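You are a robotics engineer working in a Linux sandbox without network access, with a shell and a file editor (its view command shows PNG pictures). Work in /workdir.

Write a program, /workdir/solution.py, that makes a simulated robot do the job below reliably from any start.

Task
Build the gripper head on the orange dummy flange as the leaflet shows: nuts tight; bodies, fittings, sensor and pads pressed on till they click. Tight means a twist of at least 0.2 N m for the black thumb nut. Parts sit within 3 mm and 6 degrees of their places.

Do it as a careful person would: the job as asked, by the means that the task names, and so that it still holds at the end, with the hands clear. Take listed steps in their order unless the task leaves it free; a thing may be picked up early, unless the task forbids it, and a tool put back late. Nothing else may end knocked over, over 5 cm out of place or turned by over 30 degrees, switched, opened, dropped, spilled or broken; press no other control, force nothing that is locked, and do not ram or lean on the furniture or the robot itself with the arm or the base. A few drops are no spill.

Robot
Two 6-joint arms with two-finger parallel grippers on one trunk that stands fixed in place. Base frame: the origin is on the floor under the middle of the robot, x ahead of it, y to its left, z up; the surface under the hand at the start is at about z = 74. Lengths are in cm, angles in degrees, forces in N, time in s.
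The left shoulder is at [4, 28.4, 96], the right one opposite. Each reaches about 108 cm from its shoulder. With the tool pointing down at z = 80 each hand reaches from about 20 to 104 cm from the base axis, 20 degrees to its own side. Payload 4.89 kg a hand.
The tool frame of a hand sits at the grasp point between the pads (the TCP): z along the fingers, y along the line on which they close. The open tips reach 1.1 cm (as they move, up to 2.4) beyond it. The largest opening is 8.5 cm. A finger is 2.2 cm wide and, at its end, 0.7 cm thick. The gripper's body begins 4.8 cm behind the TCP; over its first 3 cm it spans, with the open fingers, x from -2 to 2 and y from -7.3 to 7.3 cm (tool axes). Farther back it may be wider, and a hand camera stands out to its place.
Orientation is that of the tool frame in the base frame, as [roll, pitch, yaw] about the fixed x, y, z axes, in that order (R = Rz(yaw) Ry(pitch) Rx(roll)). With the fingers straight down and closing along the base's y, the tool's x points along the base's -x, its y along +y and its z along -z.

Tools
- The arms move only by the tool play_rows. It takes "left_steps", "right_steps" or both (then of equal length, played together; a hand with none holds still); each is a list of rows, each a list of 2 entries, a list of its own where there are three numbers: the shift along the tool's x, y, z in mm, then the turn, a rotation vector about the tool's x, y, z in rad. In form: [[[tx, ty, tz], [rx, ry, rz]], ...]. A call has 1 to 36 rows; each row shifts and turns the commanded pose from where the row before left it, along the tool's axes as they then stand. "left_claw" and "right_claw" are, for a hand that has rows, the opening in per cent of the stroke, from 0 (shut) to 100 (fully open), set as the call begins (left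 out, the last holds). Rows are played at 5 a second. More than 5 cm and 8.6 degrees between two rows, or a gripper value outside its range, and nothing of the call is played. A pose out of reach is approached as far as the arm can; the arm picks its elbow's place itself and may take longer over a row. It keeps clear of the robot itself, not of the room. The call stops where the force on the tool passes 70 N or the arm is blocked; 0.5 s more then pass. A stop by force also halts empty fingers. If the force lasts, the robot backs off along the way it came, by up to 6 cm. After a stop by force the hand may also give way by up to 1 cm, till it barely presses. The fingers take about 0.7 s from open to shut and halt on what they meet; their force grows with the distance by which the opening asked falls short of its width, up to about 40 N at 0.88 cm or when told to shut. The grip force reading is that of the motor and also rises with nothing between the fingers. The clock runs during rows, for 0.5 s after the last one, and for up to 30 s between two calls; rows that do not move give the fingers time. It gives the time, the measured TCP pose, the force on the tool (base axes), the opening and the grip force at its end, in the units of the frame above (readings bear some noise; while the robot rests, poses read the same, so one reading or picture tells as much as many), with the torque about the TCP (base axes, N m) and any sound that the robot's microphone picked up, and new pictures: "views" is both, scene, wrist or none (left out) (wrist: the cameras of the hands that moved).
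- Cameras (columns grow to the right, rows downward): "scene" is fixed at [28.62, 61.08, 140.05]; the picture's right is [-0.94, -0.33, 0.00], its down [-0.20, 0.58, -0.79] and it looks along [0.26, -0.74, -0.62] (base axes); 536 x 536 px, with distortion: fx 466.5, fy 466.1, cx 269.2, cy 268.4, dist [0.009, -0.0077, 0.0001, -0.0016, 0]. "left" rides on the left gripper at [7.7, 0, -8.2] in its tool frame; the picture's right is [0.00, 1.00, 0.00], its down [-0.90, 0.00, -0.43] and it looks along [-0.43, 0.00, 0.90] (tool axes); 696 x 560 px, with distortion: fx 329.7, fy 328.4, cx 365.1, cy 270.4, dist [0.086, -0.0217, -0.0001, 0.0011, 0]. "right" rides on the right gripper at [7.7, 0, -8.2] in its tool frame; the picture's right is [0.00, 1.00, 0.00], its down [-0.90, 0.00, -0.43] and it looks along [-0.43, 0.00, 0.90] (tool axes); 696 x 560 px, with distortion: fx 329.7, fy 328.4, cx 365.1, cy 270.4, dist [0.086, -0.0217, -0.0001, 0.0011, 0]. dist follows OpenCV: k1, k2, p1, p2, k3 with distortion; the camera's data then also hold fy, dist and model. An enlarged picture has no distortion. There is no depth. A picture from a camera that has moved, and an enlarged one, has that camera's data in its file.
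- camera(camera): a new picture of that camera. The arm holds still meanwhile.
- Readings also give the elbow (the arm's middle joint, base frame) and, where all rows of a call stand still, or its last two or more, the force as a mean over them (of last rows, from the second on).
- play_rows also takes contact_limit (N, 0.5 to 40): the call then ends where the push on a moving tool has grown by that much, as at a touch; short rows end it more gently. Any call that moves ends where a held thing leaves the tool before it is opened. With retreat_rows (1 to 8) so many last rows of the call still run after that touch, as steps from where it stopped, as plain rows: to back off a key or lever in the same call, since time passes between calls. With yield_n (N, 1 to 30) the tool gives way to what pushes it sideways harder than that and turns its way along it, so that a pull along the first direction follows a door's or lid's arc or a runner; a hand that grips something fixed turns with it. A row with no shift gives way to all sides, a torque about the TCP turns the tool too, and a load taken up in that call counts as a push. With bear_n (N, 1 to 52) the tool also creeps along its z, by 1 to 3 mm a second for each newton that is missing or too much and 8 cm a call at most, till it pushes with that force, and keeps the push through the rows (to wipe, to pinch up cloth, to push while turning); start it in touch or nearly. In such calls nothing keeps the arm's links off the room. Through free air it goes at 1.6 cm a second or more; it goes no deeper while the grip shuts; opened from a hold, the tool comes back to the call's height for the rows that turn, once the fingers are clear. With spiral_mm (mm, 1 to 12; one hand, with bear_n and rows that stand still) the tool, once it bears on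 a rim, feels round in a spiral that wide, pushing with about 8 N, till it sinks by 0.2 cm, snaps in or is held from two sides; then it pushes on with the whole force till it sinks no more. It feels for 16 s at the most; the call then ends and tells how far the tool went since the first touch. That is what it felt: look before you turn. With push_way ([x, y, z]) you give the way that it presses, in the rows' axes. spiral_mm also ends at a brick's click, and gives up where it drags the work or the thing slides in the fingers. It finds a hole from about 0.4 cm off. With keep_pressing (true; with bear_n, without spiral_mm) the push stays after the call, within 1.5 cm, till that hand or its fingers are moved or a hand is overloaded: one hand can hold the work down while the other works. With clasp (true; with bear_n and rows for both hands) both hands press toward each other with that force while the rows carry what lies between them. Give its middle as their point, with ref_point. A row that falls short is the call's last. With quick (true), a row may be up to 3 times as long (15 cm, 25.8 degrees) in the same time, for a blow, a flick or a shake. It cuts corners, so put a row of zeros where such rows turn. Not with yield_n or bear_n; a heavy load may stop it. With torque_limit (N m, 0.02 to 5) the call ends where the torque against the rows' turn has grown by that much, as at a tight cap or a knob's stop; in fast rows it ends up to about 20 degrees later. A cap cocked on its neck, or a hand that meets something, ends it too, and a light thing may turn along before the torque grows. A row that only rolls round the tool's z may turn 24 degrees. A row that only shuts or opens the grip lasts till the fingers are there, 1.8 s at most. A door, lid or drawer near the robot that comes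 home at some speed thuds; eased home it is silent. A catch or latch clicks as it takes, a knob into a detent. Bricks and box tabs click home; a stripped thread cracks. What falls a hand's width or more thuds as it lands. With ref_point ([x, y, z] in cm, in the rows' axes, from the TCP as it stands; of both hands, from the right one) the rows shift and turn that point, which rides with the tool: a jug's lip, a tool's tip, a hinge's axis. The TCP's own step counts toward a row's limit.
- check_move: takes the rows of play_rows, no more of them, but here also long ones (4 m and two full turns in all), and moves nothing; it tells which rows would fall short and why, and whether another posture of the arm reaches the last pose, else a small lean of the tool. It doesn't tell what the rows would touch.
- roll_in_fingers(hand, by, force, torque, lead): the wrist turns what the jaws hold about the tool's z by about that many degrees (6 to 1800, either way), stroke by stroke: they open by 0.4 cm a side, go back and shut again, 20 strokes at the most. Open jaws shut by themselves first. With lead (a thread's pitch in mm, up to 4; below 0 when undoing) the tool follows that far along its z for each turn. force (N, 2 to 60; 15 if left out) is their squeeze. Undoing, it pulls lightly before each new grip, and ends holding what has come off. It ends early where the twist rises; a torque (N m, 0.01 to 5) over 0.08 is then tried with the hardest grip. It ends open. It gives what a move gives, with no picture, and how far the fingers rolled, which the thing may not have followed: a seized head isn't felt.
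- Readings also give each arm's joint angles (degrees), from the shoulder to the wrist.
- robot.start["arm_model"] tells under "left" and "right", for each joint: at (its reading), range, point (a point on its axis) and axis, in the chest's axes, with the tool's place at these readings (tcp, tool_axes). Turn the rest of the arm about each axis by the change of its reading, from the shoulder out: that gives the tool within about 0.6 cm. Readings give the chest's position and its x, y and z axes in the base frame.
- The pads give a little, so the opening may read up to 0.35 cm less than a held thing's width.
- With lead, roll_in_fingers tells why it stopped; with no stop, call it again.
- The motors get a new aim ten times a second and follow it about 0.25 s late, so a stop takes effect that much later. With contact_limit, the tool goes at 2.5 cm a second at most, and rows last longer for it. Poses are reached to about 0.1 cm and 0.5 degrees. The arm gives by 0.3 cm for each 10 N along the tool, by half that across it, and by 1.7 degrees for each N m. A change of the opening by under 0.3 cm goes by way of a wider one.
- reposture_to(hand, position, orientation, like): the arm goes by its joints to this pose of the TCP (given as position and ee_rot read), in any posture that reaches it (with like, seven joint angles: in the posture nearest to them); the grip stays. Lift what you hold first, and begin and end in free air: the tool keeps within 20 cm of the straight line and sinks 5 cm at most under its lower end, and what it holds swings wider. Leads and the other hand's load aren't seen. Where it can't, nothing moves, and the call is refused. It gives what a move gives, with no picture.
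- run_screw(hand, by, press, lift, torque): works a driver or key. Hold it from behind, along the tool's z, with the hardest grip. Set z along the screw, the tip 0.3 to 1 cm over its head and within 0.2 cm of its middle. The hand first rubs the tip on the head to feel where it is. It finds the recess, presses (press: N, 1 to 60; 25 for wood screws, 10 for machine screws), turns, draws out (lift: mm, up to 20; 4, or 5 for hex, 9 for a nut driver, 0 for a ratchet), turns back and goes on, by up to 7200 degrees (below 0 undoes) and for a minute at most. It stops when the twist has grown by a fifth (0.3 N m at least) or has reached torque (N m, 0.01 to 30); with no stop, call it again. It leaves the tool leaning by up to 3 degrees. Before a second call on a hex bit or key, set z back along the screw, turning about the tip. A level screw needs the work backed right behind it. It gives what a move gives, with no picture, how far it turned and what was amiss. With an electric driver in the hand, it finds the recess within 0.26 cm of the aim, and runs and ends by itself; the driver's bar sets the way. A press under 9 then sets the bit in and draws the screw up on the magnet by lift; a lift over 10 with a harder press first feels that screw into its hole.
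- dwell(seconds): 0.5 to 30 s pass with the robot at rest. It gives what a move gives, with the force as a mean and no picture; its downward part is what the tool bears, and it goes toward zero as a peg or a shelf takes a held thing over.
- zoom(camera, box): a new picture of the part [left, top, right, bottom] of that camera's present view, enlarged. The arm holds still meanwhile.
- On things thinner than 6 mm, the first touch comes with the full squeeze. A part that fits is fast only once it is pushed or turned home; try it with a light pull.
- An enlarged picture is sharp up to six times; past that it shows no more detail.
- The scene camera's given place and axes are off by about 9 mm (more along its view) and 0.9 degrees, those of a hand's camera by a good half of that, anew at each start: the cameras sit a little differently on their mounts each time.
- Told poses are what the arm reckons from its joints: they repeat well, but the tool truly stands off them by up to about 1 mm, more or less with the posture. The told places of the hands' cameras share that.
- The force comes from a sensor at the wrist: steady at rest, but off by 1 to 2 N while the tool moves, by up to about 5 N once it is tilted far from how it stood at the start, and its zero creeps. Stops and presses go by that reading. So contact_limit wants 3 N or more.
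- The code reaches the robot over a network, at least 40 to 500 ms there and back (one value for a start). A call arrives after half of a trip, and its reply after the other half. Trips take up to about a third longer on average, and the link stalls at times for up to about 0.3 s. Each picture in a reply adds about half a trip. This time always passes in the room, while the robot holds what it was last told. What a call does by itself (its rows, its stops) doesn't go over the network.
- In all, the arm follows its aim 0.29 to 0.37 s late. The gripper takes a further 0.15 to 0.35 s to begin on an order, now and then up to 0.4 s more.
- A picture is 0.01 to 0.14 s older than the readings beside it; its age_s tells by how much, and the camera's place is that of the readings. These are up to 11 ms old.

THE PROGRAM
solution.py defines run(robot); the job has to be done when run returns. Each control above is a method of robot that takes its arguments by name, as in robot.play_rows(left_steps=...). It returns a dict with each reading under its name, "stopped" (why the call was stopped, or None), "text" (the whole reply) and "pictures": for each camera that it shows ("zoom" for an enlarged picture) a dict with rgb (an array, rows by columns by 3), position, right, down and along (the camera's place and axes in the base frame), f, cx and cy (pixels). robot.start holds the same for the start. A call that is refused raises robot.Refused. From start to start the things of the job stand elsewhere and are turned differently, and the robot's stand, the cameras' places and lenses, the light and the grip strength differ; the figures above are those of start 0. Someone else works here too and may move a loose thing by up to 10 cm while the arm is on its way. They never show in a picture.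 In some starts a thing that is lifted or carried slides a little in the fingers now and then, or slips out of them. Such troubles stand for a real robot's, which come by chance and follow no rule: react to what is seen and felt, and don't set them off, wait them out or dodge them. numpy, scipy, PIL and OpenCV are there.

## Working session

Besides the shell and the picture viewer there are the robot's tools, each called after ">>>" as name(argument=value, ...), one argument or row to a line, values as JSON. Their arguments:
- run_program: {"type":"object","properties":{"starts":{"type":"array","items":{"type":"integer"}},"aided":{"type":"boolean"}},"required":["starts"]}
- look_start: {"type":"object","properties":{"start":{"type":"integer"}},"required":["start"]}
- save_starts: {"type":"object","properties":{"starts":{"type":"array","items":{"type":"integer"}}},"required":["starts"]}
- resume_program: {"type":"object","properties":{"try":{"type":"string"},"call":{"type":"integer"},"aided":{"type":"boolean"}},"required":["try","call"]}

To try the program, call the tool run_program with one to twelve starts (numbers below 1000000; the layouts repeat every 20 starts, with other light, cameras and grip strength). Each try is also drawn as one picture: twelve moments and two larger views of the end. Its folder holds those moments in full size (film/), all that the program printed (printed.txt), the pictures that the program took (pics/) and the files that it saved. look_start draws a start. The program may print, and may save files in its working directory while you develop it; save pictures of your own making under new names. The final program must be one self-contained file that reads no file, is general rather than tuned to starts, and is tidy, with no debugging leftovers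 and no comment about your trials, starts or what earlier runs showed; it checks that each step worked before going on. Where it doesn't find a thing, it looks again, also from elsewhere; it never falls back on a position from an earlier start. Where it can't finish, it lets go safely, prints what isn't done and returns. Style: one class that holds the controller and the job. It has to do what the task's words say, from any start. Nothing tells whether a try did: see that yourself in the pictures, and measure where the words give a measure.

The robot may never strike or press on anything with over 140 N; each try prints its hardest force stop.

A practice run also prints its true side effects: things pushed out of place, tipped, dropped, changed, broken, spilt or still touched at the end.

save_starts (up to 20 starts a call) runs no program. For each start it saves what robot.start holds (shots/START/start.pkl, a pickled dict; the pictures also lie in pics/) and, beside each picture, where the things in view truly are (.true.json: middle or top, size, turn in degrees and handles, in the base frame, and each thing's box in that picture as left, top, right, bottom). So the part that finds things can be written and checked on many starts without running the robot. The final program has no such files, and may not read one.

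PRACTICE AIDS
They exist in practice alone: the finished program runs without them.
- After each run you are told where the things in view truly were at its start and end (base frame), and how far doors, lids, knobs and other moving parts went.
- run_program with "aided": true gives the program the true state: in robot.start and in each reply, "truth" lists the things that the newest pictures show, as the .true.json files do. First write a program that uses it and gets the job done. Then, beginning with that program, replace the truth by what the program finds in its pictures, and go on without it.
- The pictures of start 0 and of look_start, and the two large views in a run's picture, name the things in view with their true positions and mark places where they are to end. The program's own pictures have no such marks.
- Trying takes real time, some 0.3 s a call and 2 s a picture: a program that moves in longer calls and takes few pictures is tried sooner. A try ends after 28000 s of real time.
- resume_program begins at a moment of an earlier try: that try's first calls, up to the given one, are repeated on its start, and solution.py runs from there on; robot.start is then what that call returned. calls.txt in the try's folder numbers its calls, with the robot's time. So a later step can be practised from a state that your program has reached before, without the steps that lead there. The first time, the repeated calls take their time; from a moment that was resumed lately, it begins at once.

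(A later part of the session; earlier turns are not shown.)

```bash
cd /workdir; cat src/50_motion.py
```

```text
# -------------------------------------------------------------------------------------------- the job

HANDS = ("left", "right")
STILL = np.zeros(6)
LIFT = shift(z=7.5)
ATTEMPTS = 16
SEATED = 0.3

# Where to try next when a part lands on the rim of its seat: along the finger pads, and across them.
PECKS = [(0, 0)] + sorted(((0.08 * i + 0.04 * (j % 2), 0.07 * j) for i in range(-4, 5) for j in range(-2, 3)),
                          key=lambda peck: np.hypot(peck[0], 1.6 * peck[1]))[:27]


def rounded(step):
    return np.r_[np.round(step[:3], 2), np.round(step[3:], 4)]


class Setback(Exception):
    """A step did not work and has to be made good."""


class GripperHeadJob:
    """Holds the robot, what is known of the bench, and the steps of the job."""

    def __init__(self, robot):
        self.robot = robot
        self.reply = robot.start
        self.commanded = {hand: self.measured(hand) for hand in HANDS}
        self.clicks = 0
        self.unheard = 0
        self.arms = {hand: arm_of(robot.start, hand) for hand in HANDS}
        self.corrections = {hand: np.eye(4) for hand in HANDS}
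        self.rests = {}
        self.grips = {kind: grips_of(kind) for kind in FORMS}
        self.seats = leaflet_seats()
        self.bench = None
        self.flanges = {}
        self.leaflet = None
        self.loose = []
        self.mounted = []
        self.failed_grips = []
        self.load = None
        self.hand = None

    # ---- the robot

    def call(self, name, **arguments):
        """Calls a control of the robot, keeps its readings, and counts the catches that are heard to take or let go."""
        try:
            reply = getattr(self.robot, name)(**arguments)
        except self.robot.Refused as refusal:
            raise Setback(f"the robot refused {name}: {refusal}") from refusal
        for heard in re.findall(r"heard: (.*)", reply.get("text") or ""):
            self.clicks += heard.count("snap") - heard.count("pop")
        if name not in ("camera", "zoom"):
            self.reply = reply
        return reply

    def measured(self, hand=None):
        hand = hand or self.hand
        pose = shift(*self.reply[f"{hand}_position"])
        pose[:3, :3] = Rotation.from_euler("xyz", self.reply[f"{hand}_ee_rot"], degrees=True).as_matrix()
        return pose

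    def tool(self, hand=None):
        return self.commanded[hand or self.hand]

    def gap(self, hand=None):
        return float(np.clip(self.reply[f"{hand or self.hand}_finger_gap"], 0, STROKE))

    def play(self, steps, gap=None, **options):
        """Plays steps of the working tool, rounded as the robot rounds them.  Returns why it stopped, if it did."""
        steps = [rounded(step) for step in steps]
        options[f"{self.hand}_steps"] = [[(10 * step[:3]).tolist(), step[3:].tolist()] for step in steps]
        if gap is not None:
            options[f"{self.hand}_claw"] = float(np.clip(100 * gap / STROKE, 0, 100))
        stopped = self.call("play_rows", **options)["stopped"] or ""
        rows = int(re.search(r"row (\d+)", stopped)[1]) if "row's line" in stopped else len(steps)
        tool = np.linalg.multi_dot([self.tool()] + [twist(step) for step in steps[:rows]])
        if "row's line" in stopped and "torque" not in stopped:
            way = unit(steps[rows - 1][:3])
            tool = tool @ shift(*way * (way @ apply(inverse(tool), self.measured()[:3, 3])))
        if stopped and ("row's line" not in stopped or not is_near(tool, self.measured(), 0.5, 2)):
            tool = self.measured()
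        self.commanded[self.hand] = tool
        return stopped

    def follow(self, poses, gap=None, settle=0, **options):
        """Leads the tool through the poses, one a row.  Tells whether it got to the last."""
        poses = list(poses) + [poses[-1]] * settle
        for first in range(0, len(poses), 36):
            tool, steps = self.tool(), []
            for pose in poses[first:first + 36]:
                steps.append(rounded(untwist(inverse(tool) @ pose)))
                tool = tool @ twist(steps[-1])
            if self.play(steps, gap, **options) or not is_near(self.measured(), tool, 0.8, 2):
                return False
        return True

    def glide(self, goal, step=1.5, **options):
        """A straight move."""
        arm = self.arms[self.hand]
        start, end = tool_numbers(arm, self.tool()), tool_numbers(arm, goal)
        end[3] = start[3] + (end[3] - start[3] + 180) % 360 - 180
        return self.follow(sweep(start, end, step), **options)

    def look(self, point=None, radius=None):
        """A view from the working hand's camera, enlarged round a point if one is given."""
        if point is None:
            picture = self.call("camera", camera=self.hand)["pictures"][self.hand]
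        else:
            lens = self.robot.start["pictures"][self.hand]
            size = np.array(lens["rgb"].shape[1::-1])
            local = apply(inverse(self.tool() @ CAMERA_MOUNT @ self.corrections[self.hand]), point)
            depth = max(local[2], 3.0)
            half = np.clip(lens["f"] * radius / depth, 60, size / 2)
            middle = np.clip(lens["f"] * local[:2] / depth + [lens["cx"], lens["cy"]], half, size - half)
            box = np.rint(np.r_[middle - half, middle + half]).astype(int).tolist()
            picture = self.call("zoom", camera=self.hand, box=box)["pictures"]["zoom"]
        return self.hand_view(self.hand, picture)

    def hand_view(self, hand, picture):
        tool = self.commanded[hand] = told_camera(picture) @ inverse(CAMERA_MOUNT)
        view = view_of(picture, self.corrections[hand], [Record(form=hand_shape(self.gap(hand)), pose=tool)])
        view.tool = tool
        return view

    # ---- keeping clear

    def on_bench(self, *forms):
        if self.bench is None:
            return []
        leaflet = self.leaflet or Record(form=LEAFLET_RANGE, pose=self.bench)
        return [leaflet if form is LEAFLET else Record(form=form, pose=self.bench) for form in forms]

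    def things(self, *left_out):
        """All that stands on the bench."""
        parts = [part for part in self.loose + self.mounted if not is_among(part, left_out)]
        return self.on_bench(FLANGE, RACKS, LEAFLET, MACHINE) + parts

    def arm_room(self, hand, tools, idle=None):
        """For each tool pose, how far the arm's links stay from everything; below zero if it is out of reach."""
        posture = postures(self.arms[hand], tools)
        room = clearance(posture.balls[:, :-3], self.on_bench(WALL, MACHINE, LEAFLET, TABLE_TOP), 6) - 0.6
        room = np.minimum(room, posture.balls[:, :17, 2].min(axis=1) - MAT_LEVEL - 7)
        body = carried(tools, hand_balls(STROKE)[-7:])
        room = np.minimum(room, balls_apart(body, posture.balls[:, -10:]) - 2)
        other = HANDS[hand == "left"]
        idle = self.rests.get(other) if idle is None else idle
        if idle is not None:
            theirs = np.concatenate([postures(self.arms[other], idle[None]).balls,
                                     carried(idle[None], np.r_[hand_balls(STROKE)[-7:], [[0, 0, -4, 7]]])], axis=1)
            room = np.minimum(room, balls_apart(np.concatenate([body, posture.balls[:, :17]], axis=1), theirs) - 3)
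        return np.where(posture.reached, room, -9.0)

    def room(self, hand, tools, gap, things, load=None, idle=None):
        """For each tool pose, how far arm, hand and load stay from the things and the furniture."""
        balls = hand_balls(gap)
        if load is not None:
            points = apply(load.grip, load.form.cloud)
            balls = np.vstack([balls, np.c_[points, np.zeros(len(points))][::1 + len(points) // 300]])
        fixed = self.on_bench(WALL, TABLE_TOP) + [Record(form=STAND, pose=np.eye(4))]
        wrist = postures(self.arms[hand], tools).balls[:, 6:17]
        balls = np.concatenate([carried(tools, balls), wrist], axis=1)
        return np.minimum(clearance(balls, things + fixed), self.arm_room(hand, tools, idle) + 1)

    def route(self, goal, gap):
        """Tool poses that lead to the goal clear of everything, by way of higher places if need be."""
        arm, things, idle = self.arms[self.hand], self.things(), self.tool(HANDS[self.hand == "left"])

        def room(tools):
            return self.room(self.hand, tools, gap, things, self.load, idle)

        def is_free(a, b):
            if (a, b) not in legs:
                tools = sweep(stops[a], stops[b], 1.2, 4)
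                wanted = np.full(len(tools), 2.0)
                for pose, tight in zip(ends, tightness):
                    way = np.linalg.norm(tools[:, :3, 3] - pose[:3, 3], axis=1)
                    wanted = np.minimum(wanted, tight - 0.15 + 0.04 * np.maximum(way - 12, 0))
                legs[a, b] = postures(arm, tools[2:]).reached.all() and bool((room(tools) >= wanted).all())
            return legs[a, b]

        ends, legs = np.array([self.tool(), goal]), {}
        tightness = room(ends)
        start, end = (tool_numbers(arm, pose) for pose in ends)
        stops, firsts, lasts = [start, end], [0], [1]
        for numbers, chosen in ((start, firsts), (end, lasts)):
            inward = unit((arm.base - numbers[:3]) * [1, 1, 0] - [0, arm.base[1], 0])
            for height, back, level in itertools.product((88, 93, 99, 106, 118), (0, 4, 12, 25), (1, 0)):
                if height > numbers[2] - 6 and (level or back):
                    chosen.append(len(stops))
                    stops.append(np.r_[(numbers[:3] + back * inward)[:2], height, numbers[3], level * numbers[4:]])
        weights = np.array([1, 1, 1, 0.2, 0.3, 0.3])
        ways = [list(dict.fromkeys([0, a, b, 1])) for a in firsts for b in lasts]
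        ways.sort(key=lambda way: np.linalg.norm(np.diff([stops[k] for k in way], axis=0) * weights, axis=1).sum())
        for way in ways:
            pairs = list(zip(way, way[1:]))
            if all(is_free(*pair) for pair in pairs[::2] + pairs[1::2]):
                pace = 2.5 if self.load else 3.5
                return np.concatenate([sweep(stops[a], stops[b], pace, 7) for a, b in pairs])
        return None

    def travel(self, goal, gap=None, settle=1):
        poses = self.route(goal, max(self.gap(), gap or 0))
        return poses is not None and self.follow(poses, gap, settle)

    def choose_rests(self):
        """Where each arm waits while the other works."""
        for hand, side in zip(HANDS, (1, -1)):
            places = itertools.product((108, 116, 124), (32, 26, 20), (36, 42))
            tools = np.array([tool_pose([x, side * y, z]) for z, y, x in places])
            self.rests[hand] = tools[np.argmax(np.minimum(self.room(hand, tools, STROKE, self.things()), 2.5))]

    def use(self, hand):
        """Makes a hand the working one, after sending the other to its rest."""
        if hand != self.hand:
            self.hand = HANDS[hand == "left"]
            if distance(self.tool(), self.rests[self.hand]) > 2:
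                self.travel(self.rests[self.hand], settle=0)
            self.hand = hand

    def viewpoints(self, hand, point, away, yaw=None, tilt=(0, 0)):
        """Free tool poses from which the camera sees a point past the fingers, each with its cost, best first."""
        arm = self.arms[hand]
        if yaw is None:
            yaw = 0.5 * np.degrees(np.arctan2(point[1] - arm.base[1], point[0] - arm.base[0]))
        aim = shift(*(-CAMERA_MOUNT[:3, 3] - away * unit(np.array([-0.16, 0, 1]))))
        leans = (0, -12, 12, -24, 24, -38, 38)
        options = np.array(list(itertools.product((0, -30, 30, -70, 70), leans, leans)), float)
        tools = np.array([tool_pose(point, yaw + option[0], option[1:] + tilt) @ aim for option in options])
        costs = np.linalg.norm(options * [0.3, 1, 1], axis=1)
        order = [k for k in np.argsort(costs)[self.arm_room(hand, tools)[np.argsort(costs)] > 1][:30]]
        free = self.room(hand, tools[order], STROKE, self.things()) > 1.9 if order else []
        return [(costs[k], tools[k]) for k, fine in zip(order, free) if fine]

    def look_at(self, point, away, radius, hands=HANDS, **bearing):
        """Takes the handiest camera to where it sees a point well.  Returns the view, or None."""
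        options = [(cost + 8 * (hand != self.hand), hand, tool) for hand in hands
                   for cost, tool in self.viewpoints(hand, point, away, **bearing)[:3]]
        for _, hand, tool in sorted(options, key=lambda option: option[0]):
            self.use(hand)
            if self.travel(tool, STROKE, settle=2):
                return self.look(point, radius)
        return None

    # ---- finding things

    def find_bench(self):
        """Finds the flange in the first pictures, or else while the hands look about."""
        pictures = self.robot.start["pictures"]
        self.bench = find_flange([view_of(pictures["scene"], np.eye(4))]
                                 + [self.hand_view(hand, pictures[hand]) for hand in HANDS])
        for x, (self.hand, side) in itertools.product((55, 42, 68), zip(HANDS, (1, -1))):
            if self.bench is None and self.travel(tool_pose([x, 22 * side - 8, 114])):
                scene = view_of(self.call("camera", camera="scene")["pictures"]["scene"], np.eye(4))
                self.bench = find_flange([self.look(), scene])
        self.hand = None
        if self.bench is None:
            raise Setback("the flange is not found")

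    def calibrate_camera(self, hand, away):
        """Looks at the flange from several sides to learn how the hand's camera sits."""
        views = []
        for yaw, tilt in ((-75, (0, 0)), (0, (0, -28)), (0, (0, 8)), (75, (0, 0))):
            view = self.look_at(apply(self.bench, [0, 0, 3]), away, 15, [hand], yaw=yaw, tilt=tilt)
            views += [view] if view else []
        flange, correction = calibrate(views, self.bench, self.corrections[hand])
        if len(views) < 3 or agreement(views, FLANGE, flange).edges < 0.7:
            return False
        self.flanges[hand], self.corrections[hand] = flange, correction
        poses = list(self.flanges.values())
        self.bench = shift(*np.mean(poses, axis=0)[:2, 3], MAT_LEVEL) @ turn("z", heading(np.mean(poses, axis=0)))
        for seat in self.open_seats():
            seat.pose, seat.seen_by = flange @ seat.place, hand
        return True

    def views_of(self, places):
        views = [self.look_at(apply(self.bench, [x, y, 1]), 33, 17.5, list(self.flanges)) for x, y in places]
        return [view for view in views if view]

    def views_round(self, point, away, radius):
        """Views of a point from three sides."""
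        views = [self.look_at(point, away, radius, list(self.flanges), tilt=tilt) for tilt in ((22, 0), (0, -30), (-22, 0))]
        return [view for view in views if view]

    def open_seats(self):
        return [seat for seat in self.seats if not is_among(seat, self.mounted)]

    def missing(self):
        """The kinds of the parts that are needed and whose places are not known."""
        needed, known = (Counter(part.kind for part in parts) for parts in (self.open_seats(), self.loose))
        return list((needed - known).elements())

    def review(self, views, anywhere=False):
        """Forgets the loose parts whose places the views show empty, and adds the missing ones that they show.

        Those are sought on the table or, with anywhere, also on top of what stands there."""
        for part in list(self.loose):
            match = measure(views, part.kind, part.pose, self.things(part)).match
            if match.length > 5 * part.form.radius and match.edges < 0.4:
                self.forget(part)
                P("   forgot", part.kind, fm(middle_of(part)), match)
        things = self.things()
        supports = [thing for thing in things if anywhere and is_among(thing.form, BROAD)]
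        for part in find_parts(views, self.bench, things, self.missing(), supports):
            part.pose = grounded(part, self.bench)
            self.loose.append(part)
            NOTE("found", views[-1], part, part)

    def forget(self, part):
        self.loose = [other for other in self.loose if other is not part]

    def survey(self):
        """Looks over the whole bench for the parts."""
        views = []
        for hand, places in (("right", [(0, -16), (0, -33), (18, -35), (-17, -33), (-17, -16), (-17, 1), (0, 1)]),
                             ("left", [(0, 18), (18, 24), (0, 33), (-17, 35), (-17, 18)])):
            if hand not in self.flanges and not any(self.calibrate_camera(hand, away) for away in (28, 34, 24)):
                continue
            views += self.views_of(places)
        if not views:
            raise Setback("the flange cannot be measured")
        self.leaflet = self.leaflet or Record(form=LEAFLET, pose=find_leaflet(views, self.bench))
        self.review(views)

    def search(self, point):
        """Looks for missing parts round a point, then over the whole bench, then from close by round the flange."""
        self.review(self.views_round(np.r_[point[:2], MAT_LEVEL + 1], 29, 14), True)
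        if self.missing():
            self.survey()
        for x, y in ((5, -10), (5, 10), (-4, 0), (0, -27), (6, 0)):
            if self.missing():
                self.review(self.views_round(apply(self.bench, [x, y, 1]), 27, 12), True)
```

```bash
cd /workdir; cat src/70_mount.py; cat x_log.py x_exp.py mk.sh
```

```text
    # ---- taking up and putting down

    def visit(self, part, hand, tool, gap):
        """Brings a hand over a part, which then no longer counts as lying there, and measures it from close by."""
        self.use(hand)
        self.failed_grips.append(tool)
        if not self.travel(LIFT @ tool, gap, settle=2):
            raise Setback("there is no way to the part")
        view = self.look(middle_of(part), part.form.radius + 3)
        self.forget(part)
        seen = measure([view], part.kind, part.pose, self.things(), 0.6)
        NOTE("take", view, seen, part)
        if not seen.sure:
            raise Setback("the part is not where it was")
        return settled(seen)

    def nudge(self, plan):
        """Slides a part that cannot be gripped a little way over the table."""
        self.visit(plan.part, plan.hand, plan.start, 3)
        self.play([STILL], 0)
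        if self.glide(plan.start, 0.5, contact_limit=5) or distance(self.tool(), plan.start) < 0.3:
            self.glide(moved_to(plan.end, [*plan.end[:2, 3], self.tool()[2, 3]]), 0.4, contact_limit=8)
            self.glide(shift(*0.6 * unit((plan.start - plan.end)[:3, 3])) @ self.tool(), 0.4)
        self.glide(LIFT @ self.tool(), 1.0)
        self.search(plan.end[:3, 3])

    def take(self, plan):
        """Grips a part and lifts it."""
        part = plan.part
        pose = self.visit(part, plan.hand, plan.take, plan.opening)
        tool = nearest_alike(part.kind, pose, plan.take @ inverse(plan.approach)) @ plan.approach
        self.glide(LIFT @ tool)
        if not self.glide(tool, 0.5, contact_limit=5) and distance(self.tool(), tool) > 0.3:
            raise Setback("the fingers met something")
        self.play([STILL], 0)
        if abs(self.gap() - plan.width + 0.1) > 0.4 + 0.08 * angle_between(inverse(plan.grip), plan.approach):
            self.play([STILL], plan.opening)
            raise Setback("the fingers did not close on the part")
        grip = shift(*apply(inverse(self.tool()), tool[:3, 3]) * [1, 0, 1]) @ plan.grip
        self.load = Record(kind=part.kind, form=part.form, grip=grip, gripped=grip, width=plan.width)
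        self.glide(LIFT @ tool, 1.0)
        self.check_load()
        self.failed_grips.pop()

    def check_load(self):
        if "left the tool" in (self.reply["stopped"] or ""):
            self.play([STILL] * 2, 0)
        if self.gap() < 0.3:
            self.load = None
            raise Setback("the part slipped out of the fingers")

    def carry(self, goal):
        arrived = self.travel(goal, settle=2)
        self.check_load()
        if not arrived:
            raise Setback("there is no way to carry the part")

    def aim(self, goal):
        """The tool pose, near the present one, that has the load in the goal's pose."""
        return nearest_alike(goal.kind, goal.pose, self.tool() @ self.load.grip) @ inverse(self.load.grip)

    def sight(self, goal, views):
        """Measures how the load lies in the fingers, and, from this view and the last, where its seat is."""
        load = self.load
        middle, entry = apply(self.tool() @ load.grip, load.form.middle), apply(goal.pose, [0, 0, goal.depth])
        view = self.look((middle + entry) / 2, load.form.radius + 3)
        view.screens = [Record(form=hand_shape(load.width + 0.2), pose=view.tool)]
        held = find_held(view, load.kind, load.gripped)
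        NOTE("slid" if held.slid else "held", view, held, Record(pose=view.tool @ load.gripped))
        load.grip = inverse(view.tool) @ held.pose
        view.screens.append(held)
        views.append(view)
        if goal.host:
            host = goal.host
            expected = self.flanges[self.hand] @ host.place
            others = [thing for thing in self.things(host) if not thing.form is host.form is FLANGE]
            found = Record(kind=host.kind, form=host.form)
            found.pose = fit(views[-2:], host.form, expected, [0.3, 0.3, 0.06, 0.3, 0.3, 2], (0.3, 0.2, 0.12, 0.08, 0.06), others)
            found.match = agreement([view], host.form, found.pose, others)
            NOTE("host", view, found, Record(pose=expected))
            goal.pose, goal.seen_by = found.pose @ inverse(host.place) @ goal.place, self.hand

    def hover(self, goal, views):
        """Brings the load just over its goal, looking until it is there."""
        for _ in range(4):
            self.sight(goal, views)
            tool = self.aim(goal)
            above = shift(z=goal.depth + 0.4) @ tool
            if self.room(self.hand, np.array([above, tool]), self.load.width, self.things()).min() < -0.25:
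                raise Setback("the part lies badly in the fingers")
            if is_near(self.tool(), above, 0.35, 2):
                break
            self.glide(above, 0.7, settle=1, contact_limit=6)
            self.check_load()
        return tool

    def lower(self, tool, depth):
        """Lowers the load to a tool pose till it touches, slowly at the rim.  Tells how much higher it stays."""
        heights = np.r_[[depth + 0.35] * 2, np.arange(depth + 0.25, depth - 0.4, -0.08), np.arange(depth - 0.5, -0.6, -0.2)]
        self.follow([shift(z=z) @ tool for z in heights], contact_limit=4)
        self.check_load()
        return self.measured()[2, 3] - tool[2, 3]

    def let_go(self, gap):
        self.play([STILL], gap)
        self.load = None
        self.glide(shift(z=5) @ self.tool(), 1.0, settle=1)

    def set_down(self, plan):
        place = plan.goal
        place.pose = plan.put @ plan.grip
        self.carry(shift(z=2) @ plan.put)
        self.lower(self.hover(place, []), 0)
        self.let_go(plan.release)
        self.search(middle_of(place))

    # ---- putting a part on

    def clicks_due(self, *seats):
        """How many more catches have to be heard to take for the mounted parts and these to be fast."""
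        return sum(seat.kind in CLICKING for seat in [*self.mounted, *seats]) - self.clicks

    def insert(self, seat):
        """Feels for the seat and presses the load in."""
        views, rims = [], []
        for along, across in PECKS:
            tool = self.hover(seat, views)
            self.goal = tool
            tool = shift(*(along * np.cross(UP, tool[:3, 1]) + across * tool[:3, 1])) @ tool
            rims.append(self.press(seat, tool) - seat.depth)
            if rims[-1] < -0.55:
                return
            if len(rims) > 1 and min(rims[-2:]) > 0.2:
                self.load.gripped = shift(*-min(rims[-2:]) * tool[2, :3]) @ self.load.grip
                rims.clear()
            self.glide(shift(z=seat.depth + 0.45 + max(rims[-1:] + [0])) @ tool, 0.3, settle=1)
            self.check_load()
        raise Setback("the part does not go in")

    def press(self, seat, tool):
        """Lowers the load and, if it enters the seat, presses harder step by step.  Tells how much higher it stays."""
        clicks = self.clicks
        height = self.lower(tool, seat.depth)
        for force, entered in ((7, 0.1), (10, 0.55), (15, 0.55)):
            home = self.clicks > clicks or height < -0.15 if seat.kind in CLICKING else height < (0.95 if seat.kind == "nut" else 0.25)
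            if home or height > seat.depth - entered:
                break
            here = moved_to(tool, self.measured()[:3, 3])
            self.follow([shift(z=-down) @ here for down in np.r_[0, np.arange(0, height + 0.8, 0.1)]], contact_limit=force)
            self.check_load()
            height = self.measured()[2, 3] - tool[2, 3]
        return height

    def stroke(self, seat, degrees, pace, gap, torque):
        """Grips a nut afresh and turns it on.  Tells whether the twist rose to the torque."""
        def roll(total, step, sink):
            count = int(abs(total) / step) + 1
            return [np.array([0, 0, sink / count, 0, 0, np.radians(total / count)])] * count

        arm, width = self.arms[self.hand], HOLDS["nut"][0][0]
        tool = tool_pose(apply(seat.pose, [0, 0, 0.45 + tip_reach(width)]), tool_numbers(arm, self.tool())[3])
        self.play([STILL], width + 0.9)
        if not is_near(self.tool(), tool, 0.4, 2):
            self.glide(tool, 0.5, contact_limit=8)
        back = roll(postures(arm, tool[None]).spin[0] - degrees / 2, 23, 0)
        self.play([untwist(inverse(self.tool()) @ tool)] + back)
        self.play([STILL], gap)
        if abs(self.gap() - width) > 0.3:
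            raise Setback("the nut is not on its stud")
        return "torque" in self.play(roll(degrees, pace, NUT_LEAD * degrees / 360), torque_limit=torque)

    def reach_down(self, tools, gap, seat):
        """Brings a hand over the first of the tool poses at a seat that it has room for, and returns that pose."""
        options = [(min(room, 0.6) - 0.01 * rank - 0.2 * (hand != self.hand), hand, tool) for hand in self.flanges
                   for placed in [self.flanges[hand] @ inverse(self.flanges[seat.seen_by]) @ tools]
                   for rank, (tool, room) in enumerate(zip(placed, self.room(hand, placed, gap, self.things(seat))))]
        merit, hand, tool = max(options, key=lambda option: option[0])
        self.use(hand)
        if merit < -1 or not self.travel(shift(z=5) @ tool, gap, settle=2):
            raise Setback("there is no way to the part")
        seat.pose, seat.seen_by = self.flanges[hand] @ inverse(self.flanges[seat.seen_by]) @ seat.pose, hand
        return tool

    def tighten(self, seat):
        """Runs a nut down with a light grip, then tightens it with the hardest, well past the twist that is asked."""
        self.reach_down(tool_pose(apply(seat.pose, [0, 0, 3]))[None], 3.5, seat)
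        any(self.stroke(seat, 316, 20, 2.1, 0.1) for _ in range(10))
        if not any(self.stroke(seat, 100, 3, 0, 0.24) for _ in range(5)):
            raise Setback("the nut does not get tight")
        self.stroke(seat, 50, 2, 0, 0.36)
        self.let_go(3.4)

    def push_home(self, seat, force):
        """Presses on a part that stands in its seat with the shut finger tips."""
        top = apply(seat.pose, [0, 0, seat.form.corners[:, 2].max()])
        tools = np.array([tool_pose(top, heading(seat.pose) + yaw, (0, -tilt)) @ shift(z=-tip_reach(0) - tilt / 80)
                          for tilt in (0, 8, 16) for yaw in (-90, 0, 180, 90)])
        tool = self.reach_down(tools, 0, seat)
        if self.glide(shift(z=0.7) @ tool, 0.3, settle=1, contact_limit=force):
            self.glide(shift(z=-0.8) @ tool, 0.06, contact_limit=force)
        self.glide(shift(z=5) @ self.tool(), 1.0)
        self.play([STILL], 4)

    def height_in(self, seat, views, rises=(0,)):
        """How far above its place the views show a part in a seat, or None if they show none there."""
        others, found = self.things(seat), []
        for rise in rises:
            pose = fit(views, seat.form, shift(z=rise) @ seat.pose, [0.06, 0.06, 0.3, 1, 1, 3], (0.3, 0.2, 0.12, 0.08), others)
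            match = agreement(views, seat.form, pose, others, 0.1 * (len(views) > 1))
            NOTE("done", views[-1], Record(kind=seat.kind, form=seat.form, pose=pose, match=match), seat)
            x, y, z = apply(inverse(seat.pose), pose[:3, 3])
            if min(match.edges, match.explained, match.colours + 0.15) > 0.5 and np.hypot(x, y) < 0.3:
                found.append((match.merit, z))
        return max(found)[1] if found else None

    def inspect(self, seat):
        """Looks at a seat from three sides for a part in it.  Gives its height as height_in does."""
        views = self.views_round(middle_of(seat), 24, seat.form.radius + 3)
        return self.height_in(seat, views, np.arange(0, seat.depth - 0.3, 0.4))

    def is_down(self, seat):
        """Whether the part in a seat is seen to be right down."""
        height = self.height_in(seat, [self.look(middle_of(seat), seat.form.radius + 3)])
        if height is None or height > SEATED:
            height = self.inspect(seat)
        if height is None:
            raise Setback("the part does not sit in its place")
        return height < SEATED

    def make_fast(self, seat):
        """Finishes a part that stands in its seat, and counts it as mounted once it is seen and heard to be home."""
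        if seat.kind == "nut":
            self.tighten(seat)
        for force in (6, 10, 14, None):
            if self.is_down(seat) and (self.clicks_due(seat) <= 0 or not force):
                self.mounted.append(seat)
                return
            if not force or seat.kind == "nut":
                raise Setback("the part does not go right down")
            self.push_home(seat, force)

    def uppermost(self):
        """The mounted parts that bear no other, the latest first."""
        return [seat for seat in self.mounted[::-1] if seat.kind != "plate" and not any(other.host is seat for other in self.mounted)]

    def close_catches(self):
        """Presses on one part after the other for as long as a catch was heard to let go and not to take again."""
        for seat in self.uppermost():
            if self.clicks_due() > 0 and seat.kind != "nut":
                self.push_home(seat, 10)
        self.unheard += max(self.clicks_due(), 0)
        self.clicks += self.clicks_due()

    def mount(self, plan):
        seat = plan.goal
        self.carry(shift(z=seat.depth + 3.6) @ plan.put)
        self.insert(seat)
        self.let_go(plan.release)
        self.goal = None
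        self.make_fast(seat)

    # ---- the whole job

    def free_hand(self):
        """Lifts the working hand clear, and lays what it holds on the mat."""
        self.goal = None
        if not self.load and self.reply[f"{self.hand}_grip_force"] > 2 and self.gap() > 0.3:
            self.play([STILL], self.gap() + 0.8)
        self.glide(shift(z=max(MAT_LEVEL + 11 - self.tool()[2, 3], 4)) @ self.tool(), 1.0)
        load = self.load
        if load:
            for place in self.free_places(load):
                put = self.rate(self.hand, alike(load.kind, place.pose), inverse(load.grip)[None], [load.width], self.things(), (0.4, 0.2))
                if self.gap() < 0.3:
                    break
                if np.isfinite(put.costs[0]) and self.travel(shift(z=4) @ put.tools[0]):
                    self.glide(shift(z=-1) @ put.tools[0], 0.2, contact_limit=4)
                    break
            self.let_go(self.gap() + 0.8)

    def recover(self, seat):
        """After a setback: empties the hand, and finds what is missing, be it in the seat."""
        self.free_hand()
        point = self.tool()[:3, 3]
        at_seat = np.linalg.norm(point[:2] - seat.pose[:2, 3]) < 4
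        if not at_seat:
            self.search(point)
        if seat.kind in self.missing() and self.inspect(seat) is not None:
            self.make_fast(seat)
        elif at_seat:
            self.search(point)

    def advance(self, seat):
        """Does the next thing toward filling a seat."""
        plan = self.choose(seat)
        PLAN(seat, plan)
        if plan:
            self.take(plan)
            (self.mount if plan.goal is seat else self.set_down)(plan)
            return
        parts = [part for part in self.loose if part.kind == seat.kind]
        plan = cheapest(self.plan_push(part, push) for part in parts for push in pushes(part))
        if not plan:
            raise Setback("the part cannot be reached" if parts else "no such part is found")
        self.nudge(plan)

    def build(self, seat, step):
        """Brings a part to a seat and makes it fast there, making good what goes wrong on the way."""
        reason = "it took too many steps"
        for _ in range(ATTEMPTS):
            try:
                step(seat)
                step = self.advance
            except Setback as setback:
                P("!!", setback)
                step, reason = self.recover, setback
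            if is_among(seat, self.mounted):
                return
        raise Setback(f"the {seat.kind} could not be put on: {reason}")

    def check_over(self):
        """Looks once more at the parts on top, and puts on again any that has come off."""
        for seat in self.uppermost():
            view = self.look_at(middle_of(seat), 22, seat.form.radius + 3, list(self.flanges))
            height = self.height_in(seat, [view]) if view else None
            if height is None or height > SEATED:
                height = self.inspect(seat)
            if height is None or height > SEATED:
                self.mounted = [other for other in self.mounted if other is not seat]
                self.build(seat, self.recover if height is None else self.make_fast)

    def park(self):
        """Lets go of anything held and takes both hands clear."""
        if self.hand and self.rests:
            if self.load or self.tool()[2, 3] < MAT_LEVEL + 18:
                self.free_hand()
            for self.hand in (self.hand, HANDS[self.hand == "left"]):
                self.travel(self.rests[self.hand], STROKE)

    def run(self):
        try:
            self.find_bench()
            self.choose_rests()
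            self.survey()
            if self.missing():
                self.search(apply(self.bench, [7, 0, 0]))
            for seat in self.seats:
                self.build(seat, self.advance)
                self.close_catches()
            self.check_over()
            self.close_catches()
        except Setback as setback:
            print(f"Stopped because {setback}.  Not mounted: {', '.join(seat.kind for seat in self.open_seats()) or 'nothing'}.")
        finally:
            self.park()
        if self.unheard:
            print(f"{self.unheard} of the parts sit in their places but were not heard to click.")


import pickle, time, traceback, io
LOG = Record(file=None, job=None, n=0, notes=[], views=[], truth={}, bad=[])
def P(*a):
    print(*a, file=LOG.file, flush=True)
    if a and a[0] == '!!':
        print(LOG.n, LOG.kind, a[1]); k = len(LOG.job.mounted); LOG.bad.append(k)
        if LOG.bad.count(k) > 5 or 'no such' in str(a[1]) or 'cannot be reached' in str(a[1]): save_state(); raise RuntimeError('dev abort')
def DEBUG(*a): pass
def fm(v, n=2): return '[' + ' '.join(f'{x:.{n}f}' for x in v) + ']'
def NOTE(tag, view, part, ref):
    if part is not None:
        T = view.tool; c = part.form.middle
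        d = T[:3, :3].T @ (apply(part.pose, c) - apply(ref.pose, c)); r = np.degrees(T[:3, :3].T @ untwist(part.pose @ inverse(ref.pose))[3:])
        w = f'at {fm(middle_of(part),1)} lean {lean(part.pose):.0f}' if part is ref else f'd {fm(d)} r {fm(r,1)}'
        P(f'    * {tag} {part.kind} v{view.number} {w} e {part.match.edges:.2f} x {part.match.explained:.2f} c {part.match.colours:.2f} L {part.match.length:.0f}')
    LOG.notes.append((tag, view.number, part and part.kind, part and part.pose, LOG.n))
NAMED = dict(FORMS, FLANGE=FLANGE, LEAFLET=LEAFLET)
class Saver(pickle.Pickler):
    def persistent_id(self, o): return next((k for k, f in NAMED.items() if f is o), None) if type(o) is Record else None
class Loader(pickle.Unpickler):
    def persistent_load(self, k): return NAMED[k]
def save_state():
    job = LOG.job
    Saver(open(f'state{LOG.n}.pk', 'wb')).dump({k: getattr(job, k) for k in 'corrections rests seats bench flanges leaflet loose mounted hand load clicks'.split()})
def PLAN(seat, pl):
    LOG.kind = seat.kind; save_state()
    P('==', LOG.n, seat.kind, pl and f'{pl.hand} cost {pl.cost:.0f} w {pl.width} slopes {180 - lean(pl.take):.0f},{180 - lean(pl.put):.0f} from {fm(middle_of(pl.part),1)}' + (' DETOUR' if pl.goal is not seat else ''))
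def instrument(job):
    LOG.file = open('log.txt', 'w'); LOG.job = job; job.goal = None; LOG.kind = ''
    call, hv, rec = job.call, job.hand_view, job.recover
    def logged(name, **k):
        LOG.n += 1
        try: r = call(name, **k)
        except Exception as e: P(LOG.n, name, 'RAISED', e); raise
        heard = ' '.join(l for l in (r.get('text') or '').split('\n') if l.startswith('heard'))
        if name in ('camera', 'zoom'):
            t = r.get('truth'); LOG.truth = t['things'] if isinstance(t, dict) else t
            if heard: P(LOG.n, name, heard)
            return r
        h = job.hand; T = job.measured()
        opts = ' '.join(f'{a.replace(h+"_","")[:4]}={len(b) if a.endswith("steps") else round(b,2) if isinstance(b,float) else b}' for a, b in k.items() if a not in ('hand', 'push_way', 'ref_point'))
        where = fm(T[:3, 3], 1) if job.goal is None else 'off' + fm(T[:3, 3] - job.goal[:3, 3])
        P(f'{LOG.n} {r["time_s"]:.0f}s {h[0]} {"" if name=="play_rows" else name} {opts} {where} F{fm(r[h+"_wrist_force"],1)} g{r[h+"_finger_gap"]:.2f}' + (f' T{r[h+"_ft_torque"][2]}' if 'torque_limit' in k else ''), 'STOP ' + re.sub(r' \(.*? hand\)|stopped in |; the commanded.*| on the tool changed.*| grew by the.*', '', r['stopped'])[:70] if r['stopped'] else '', heard)
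        return r
    def hand_view(hand, picture):
        v = hv(hand, picture); v.number = len(LOG.views); p = dict(picture); p['rgb'] = cv2.imencode('.png', picture['rgb'])[1]
        LOG.views.append(dict(hand=hand, pic=p, gap=job.gap(hand), tag='', tool=job.tool(hand), call=LOG.n, truth=LOG.truth)); return v
    def recover(*a):
        save_state(); return rec(*a)
    job.call, job.hand_view, job.recover = logged, hand_view, recover
def dump(job):
    pickle.dump(LOG.views, open('log.pk', 'wb'))
    pickle.dump(dict(notes=LOG.notes, corr=job.corrections, flanges=job.flanges, bench=job.bench, leaflet=job.leaflet and job.leaflet.pose), open('notes.pk', 'wb'))


def run(robot):
    job = GripperHeadJob(robot); instrument(job)
    try:
        job.run()
    except Exception:
        P(traceback.format_exc()); print(traceback.format_exc()[-300:] if 'dev abort' not in traceback.format_exc() else 'ABORT')
    print('mounted', len(job.mounted), 'clicks', job.clicks, 'calls', LOG.n, 'cpu', round(time.process_time())); dump(job)
cat src/*.py x_log.py x_exp.py > solution.py; python -m pyflakes solution.py 2>/dev/null; python -c "import ast;ast.parse(open('solution.py').read())"
```

```bash
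cd /workdir; for s in 49 58 59; do echo "#### $s"; cat runs/015_start$s/printed.txt | head -20; grep -E '^(==|!!)' runs/015_start$s/log.txt | head -24; done
```

```text
#### 49
50 plate the part slipped out of the fingers
Stopped because the plate could not be put on: the part slipped out of the fingers.  Not mounted: plate, beam, nut, nut, body, body, fitting, fitting, sensor, jaw, jaw, jaw, jaw, pad, pad, pad, pad.
mounted 0 clicks 0 calls 326 cpu 239
== 42 plate left cost 301 w 4.8 slopes 2,0 from [54.3 26.6 74.6] DETOUR
!! the part slipped out of the fingers
== 57 plate left cost 301 w 4.8 slopes 0,0 from [52.4 25.4 74.6] DETOUR
== 77 plate right cost 301 w 4.8 slopes 0,0 from [51.0 -17.8 74.6] DETOUR
== 96 plate right cost 300 w 4.8 slopes 0,0 from [67.1 20.0 74.6] DETOUR
== 115 plate right cost 300 w 4.8 slopes 0,0 from [67.0 20.1 74.6] DETOUR
== 134 plate right cost 300 w 4.8 slopes 0,0 from [67.0 20.0 74.6] DETOUR
== 153 plate right cost 300 w 4.8 slopes 0,0 from [67.1 20.0 74.6] DETOUR
== 172 plate right cost 300 w 4.8 slopes 0,0 from [67.1 20.0 74.6] DETOUR
== 191 plate right cost 300 w 4.8 slopes 0,0 from [67.0 20.1 74.6] DETOUR
== 210 plate right cost 300 w 4.8 slopes 0,0 from [67.0 20.0 74.6] DETOUR
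== 229 plate right cost 300 w 4.8 slopes 0,0 from [67.1 20.0 74.6] DETOUR
== 248 plate right cost 300 w 4.8 slopes 0,0 from [67.0 20.0 74.6] DETOUR
== 267 plate right cost 300 w 4.8 slopes 0,0 from [67.0 20.0 74.6] DETOUR
== 286 plate right cost 300 w 4.8 slopes 0,0 from [67.1 20.0 74.6] DETOUR
== 305 plate right cost 300 w 4.8 slopes 0,0 from [67.1 20.0 74.6] DETOUR
#### 58
49 plate the fingers did not close on the part
63 plate the part slipped out of the fingers
192 plate the part slipped out of the fingers
225 plate the part slipped out of the fingers
Stopped because the plate could not be put on: the part slipped out of the fingers.  Not mounted: plate, beam, nut, nut, body, body, fitting, fitting, sensor, jaw, jaw, jaw, jaw, pad, pad, pad, pad.
mounted 0 clicks 0 calls 253 cpu 154
== 42 plate right cost 304 w 4.8 slopes 0,0 from [78.4 9.5 74.6] DETOUR
!! the fingers did not close on the part
== 56 plate right cost 350 w 4.8 slopes 0,0 from [73.3 16.6 74.6] DETOUR
!! the part slipped out of the fingers
== 70 plate left cost 331 w 4.8 slopes 0,0 from [73.2 16.7 74.6] DETOUR
== 90 plate left cost 300 w 4.8 slopes 0,0 from [75.9 13.0 74.6] DETOUR
== 109 plate left cost 300 w 4.8 slopes 0,0 from [75.9 12.9 74.6] DETOUR
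== 128 plate left cost 300 w 4.8 slopes 0,0 from [75.8 13.0 74.6] DETOUR
== 147 plate left cost 300 w 4.8 slopes 0,0 from [75.9 12.9 74.6] DETOUR
== 166 plate left cost 300 w 4.8 slopes 0,0 from [75.8 13.0 74.6] DETOUR
== 185 plate left cost 300 w 4.8 slopes 0,0 from [75.8 13.0 74.6] DETOUR
!! the part slipped out of the fingers
== 199 plate left cost 308 w 4.8 slopes 0,0 from [75.8 13.4 74.6] DETOUR
== 218 plate left cost 300 w 4.8 slopes 0,0 from [67.8 13.0 74.6] DETOUR
!! the part slipped out of the fingers
== 232 plate left cost 307 w 4.8 slopes 0,0 from [67.8 12.8 74.6] DETOUR
#### 59
87 plate the part slipped out of the fingers
198 plate the part slipped out of the fingers
Stopped because the plate could not be put on: the part slipped out of the fingers.  Not mounted: plate, beam, nut, nut, body, body, fitting, fitting, sensor, jaw, jaw, jaw, jaw, pad, pad, pad, pad.
mounted 0 clicks 0 calls 302 cpu 160
== 42 plate left cost 301 w 4.8 slopes 0,0 from [45.0 14.5 74.6] DETOUR
== 61 plate left cost 300 w 4.8 slopes 0,0 from [40.7 10.8 74.6] DETOUR
== 80 plate left cost 300 w 4.8 slopes 0,0 from [40.7 10.8 74.6] DETOUR
!! the part slipped out of the fingers
== 94 plate right cost 306 w 4.8 slopes 0,0 from [40.7 10.8 74.6] DETOUR
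== 115 plate left cost 302 w 4.8 slopes 0,0 from [40.8 10.8 74.6] DETOUR
== 134 plate left cost 300 w 4.8 slopes 0,0 from [48.8 10.8 74.6] DETOUR
== 153 plate left cost 300 w 4.8 slopes 0,0 from [48.8 10.9 74.6] DETOUR
== 172 plate left cost 300 w 4.8 slopes 0,0 from [48.8 10.9 74.6] DETOUR
== 191 plate left cost 300 w 4.8 slopes 0,0 from [48.7 10.8 74.6] DETOUR
!! the part slipped out of the fingers
== 205 plate left cost 307 w 4.8 slopes 0,0 from [48.7 11.7 74.6] DETOUR
== 224 plate left cost 301 w 4.8 slopes 1,0 from [54.8 6.9 74.7] DETOUR
== 243 plate left cost 301 w 4.8 slopes 1,0 from [54.8 7.0 74.7] DETOUR
== 262 plate left cost 301 w 4.8 slopes 1,0 from [54.7 6.9 74.7] DETOUR
== 281 plate left cost 301 w 4.8 slopes 1,0 from [54.8 6.9 74.7] DETOUR
```

```bash
cd /workdir; for s in 54 57; do echo "#### $s"; ls runs/015_start$s | grep -v state; cat runs/015_start$s/printed.txt | tail; tail -12 runs/015_start$s/log.txt; tail -3 runs/015_start$s/calls.txt | cut -c1-200; done
```

```text
#### 54
calls.txt
film
film.png
log.txt
pics
printed.txt
solution.py
46 plate the fingers met something
211 body the fingers met something
252 647s l  step=8 [26.7 -37.9 86.0] F[0.1 -1.0 0.5] g1.57  
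253 654s l  step=27 [46.6 -5.3 88.8] F[-1.4 0.0 0.1] g1.57  
    * held fitting v59 d [-0.03 -0.01 -0.02] r [0.1 0.1 -0.2] e 0.82 x 0.70 c 0.71 L 17
    * host beam v59 d [-0.06 -0.08 0.00] r [-0.1 -0.1 -0.0] e 0.94 x 0.62 c 0.90 L 19
255 658s l  cont=6 step=6 [46.6 -5.3 85.7] F[-1.5 -0.1 -0.3] g1.57  
    * held fitting v60 d [-0.03 -0.00 -0.03] r [0.0 0.1 -0.2] e 0.84 x 0.71 c 0.71 L 17
    * host beam v60 d [-0.05 -0.11 -0.05] r [-0.2 -0.0 -0.0] e 0.94 x 0.50 c 0.93 L 18
257 664s l  cont=4 step=17 off[0.10 0.11 0.88] F[-1.9 0.9 -0.4] g1.57 STOP row 11: the force 
258 667s l  cont=7 step=18 off[0.12 0.14 0.08] F[-3.7 -1.7 -1.4] g1.57 STOP row 14: the force heard: snap
259 668s l  step=1 claw=28.0 off[0.19 0.18 0.17] F[-1.7 -0.4 0.1] g2.43  
260 671s l  step=6 off[0.20 0.16 5.11] F[-1.5 -0.3 -0.5] g2.43  
    * done fitting v61 d [-0.05 0.02 -0.01] r [0.2 0.0 -0.0] e 0.70 x 0.82 c 0.77 L 20
259 668.5 s play_rows
260 670.6 s play_rows
261 670.8 s zoom
#### 57
calls.txt
film
film.png
log.txt
pics
printed.txt
solution.py
133 nut the part slipped out of the fingers
241 550s r  step=1 claw=0.0 [56.0 -51.8 78.5] F[0.4 -0.1 0.3] g1.55  
242 552s r  step=8 [56.0 -51.8 86.0] F[0.5 -0.3 -0.4] g1.55  
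243 557s r  step=19 [66.9 -14.5 88.7] F[0.7 -0.6 -0.3] g1.55  
    * held fitting v55 d [0.05 -0.00 0.03] r [-0.0 -0.1 29.9] e 0.74 x 0.85 c 0.63 L 19
    * host beam v55 d [-0.03 -0.06 -0.04] r [-0.0 -0.1 -0.2] e 0.98 x 0.58 c 0.98 L 17
245 561s r  cont=6 step=6 [67.0 -14.6 85.7] F[0.6 -0.3 0.1] g1.55  
    * held fitting v56 d [0.05 -0.01 0.03] r [0.0 -0.1 30.0] e 0.75 x 0.82 c 0.63 L 19
    * host beam v56 d [-0.03 -0.05 -0.03] r [0.0 -0.1 -0.2] e 0.84 x 0.51 c 1.00 L 12
247 568s r  cont=4 step=17 off[0.01 0.07 0.01] F[0.9 0.0 -1.7] g1.55 STOP row 17: the force heard: snap
248 569s r  step=1 claw=28.0 off[0.05 0.02 0.09] F[0.4 -0.2 -0.1] g2.40  
249 571s r  step=6 off[0.02 0.04 5.09] F[0.2 -0.2 -0.2] g2.40  
    * done fitting v57 d [-0.02 0.02 0.04] r [0.1 0.0 -0.7] e 0.94 x 0.98 c 0.52 L 19
248 568.8 s play_rows
249 570.7 s play_rows
250 570.7 s zoom
```

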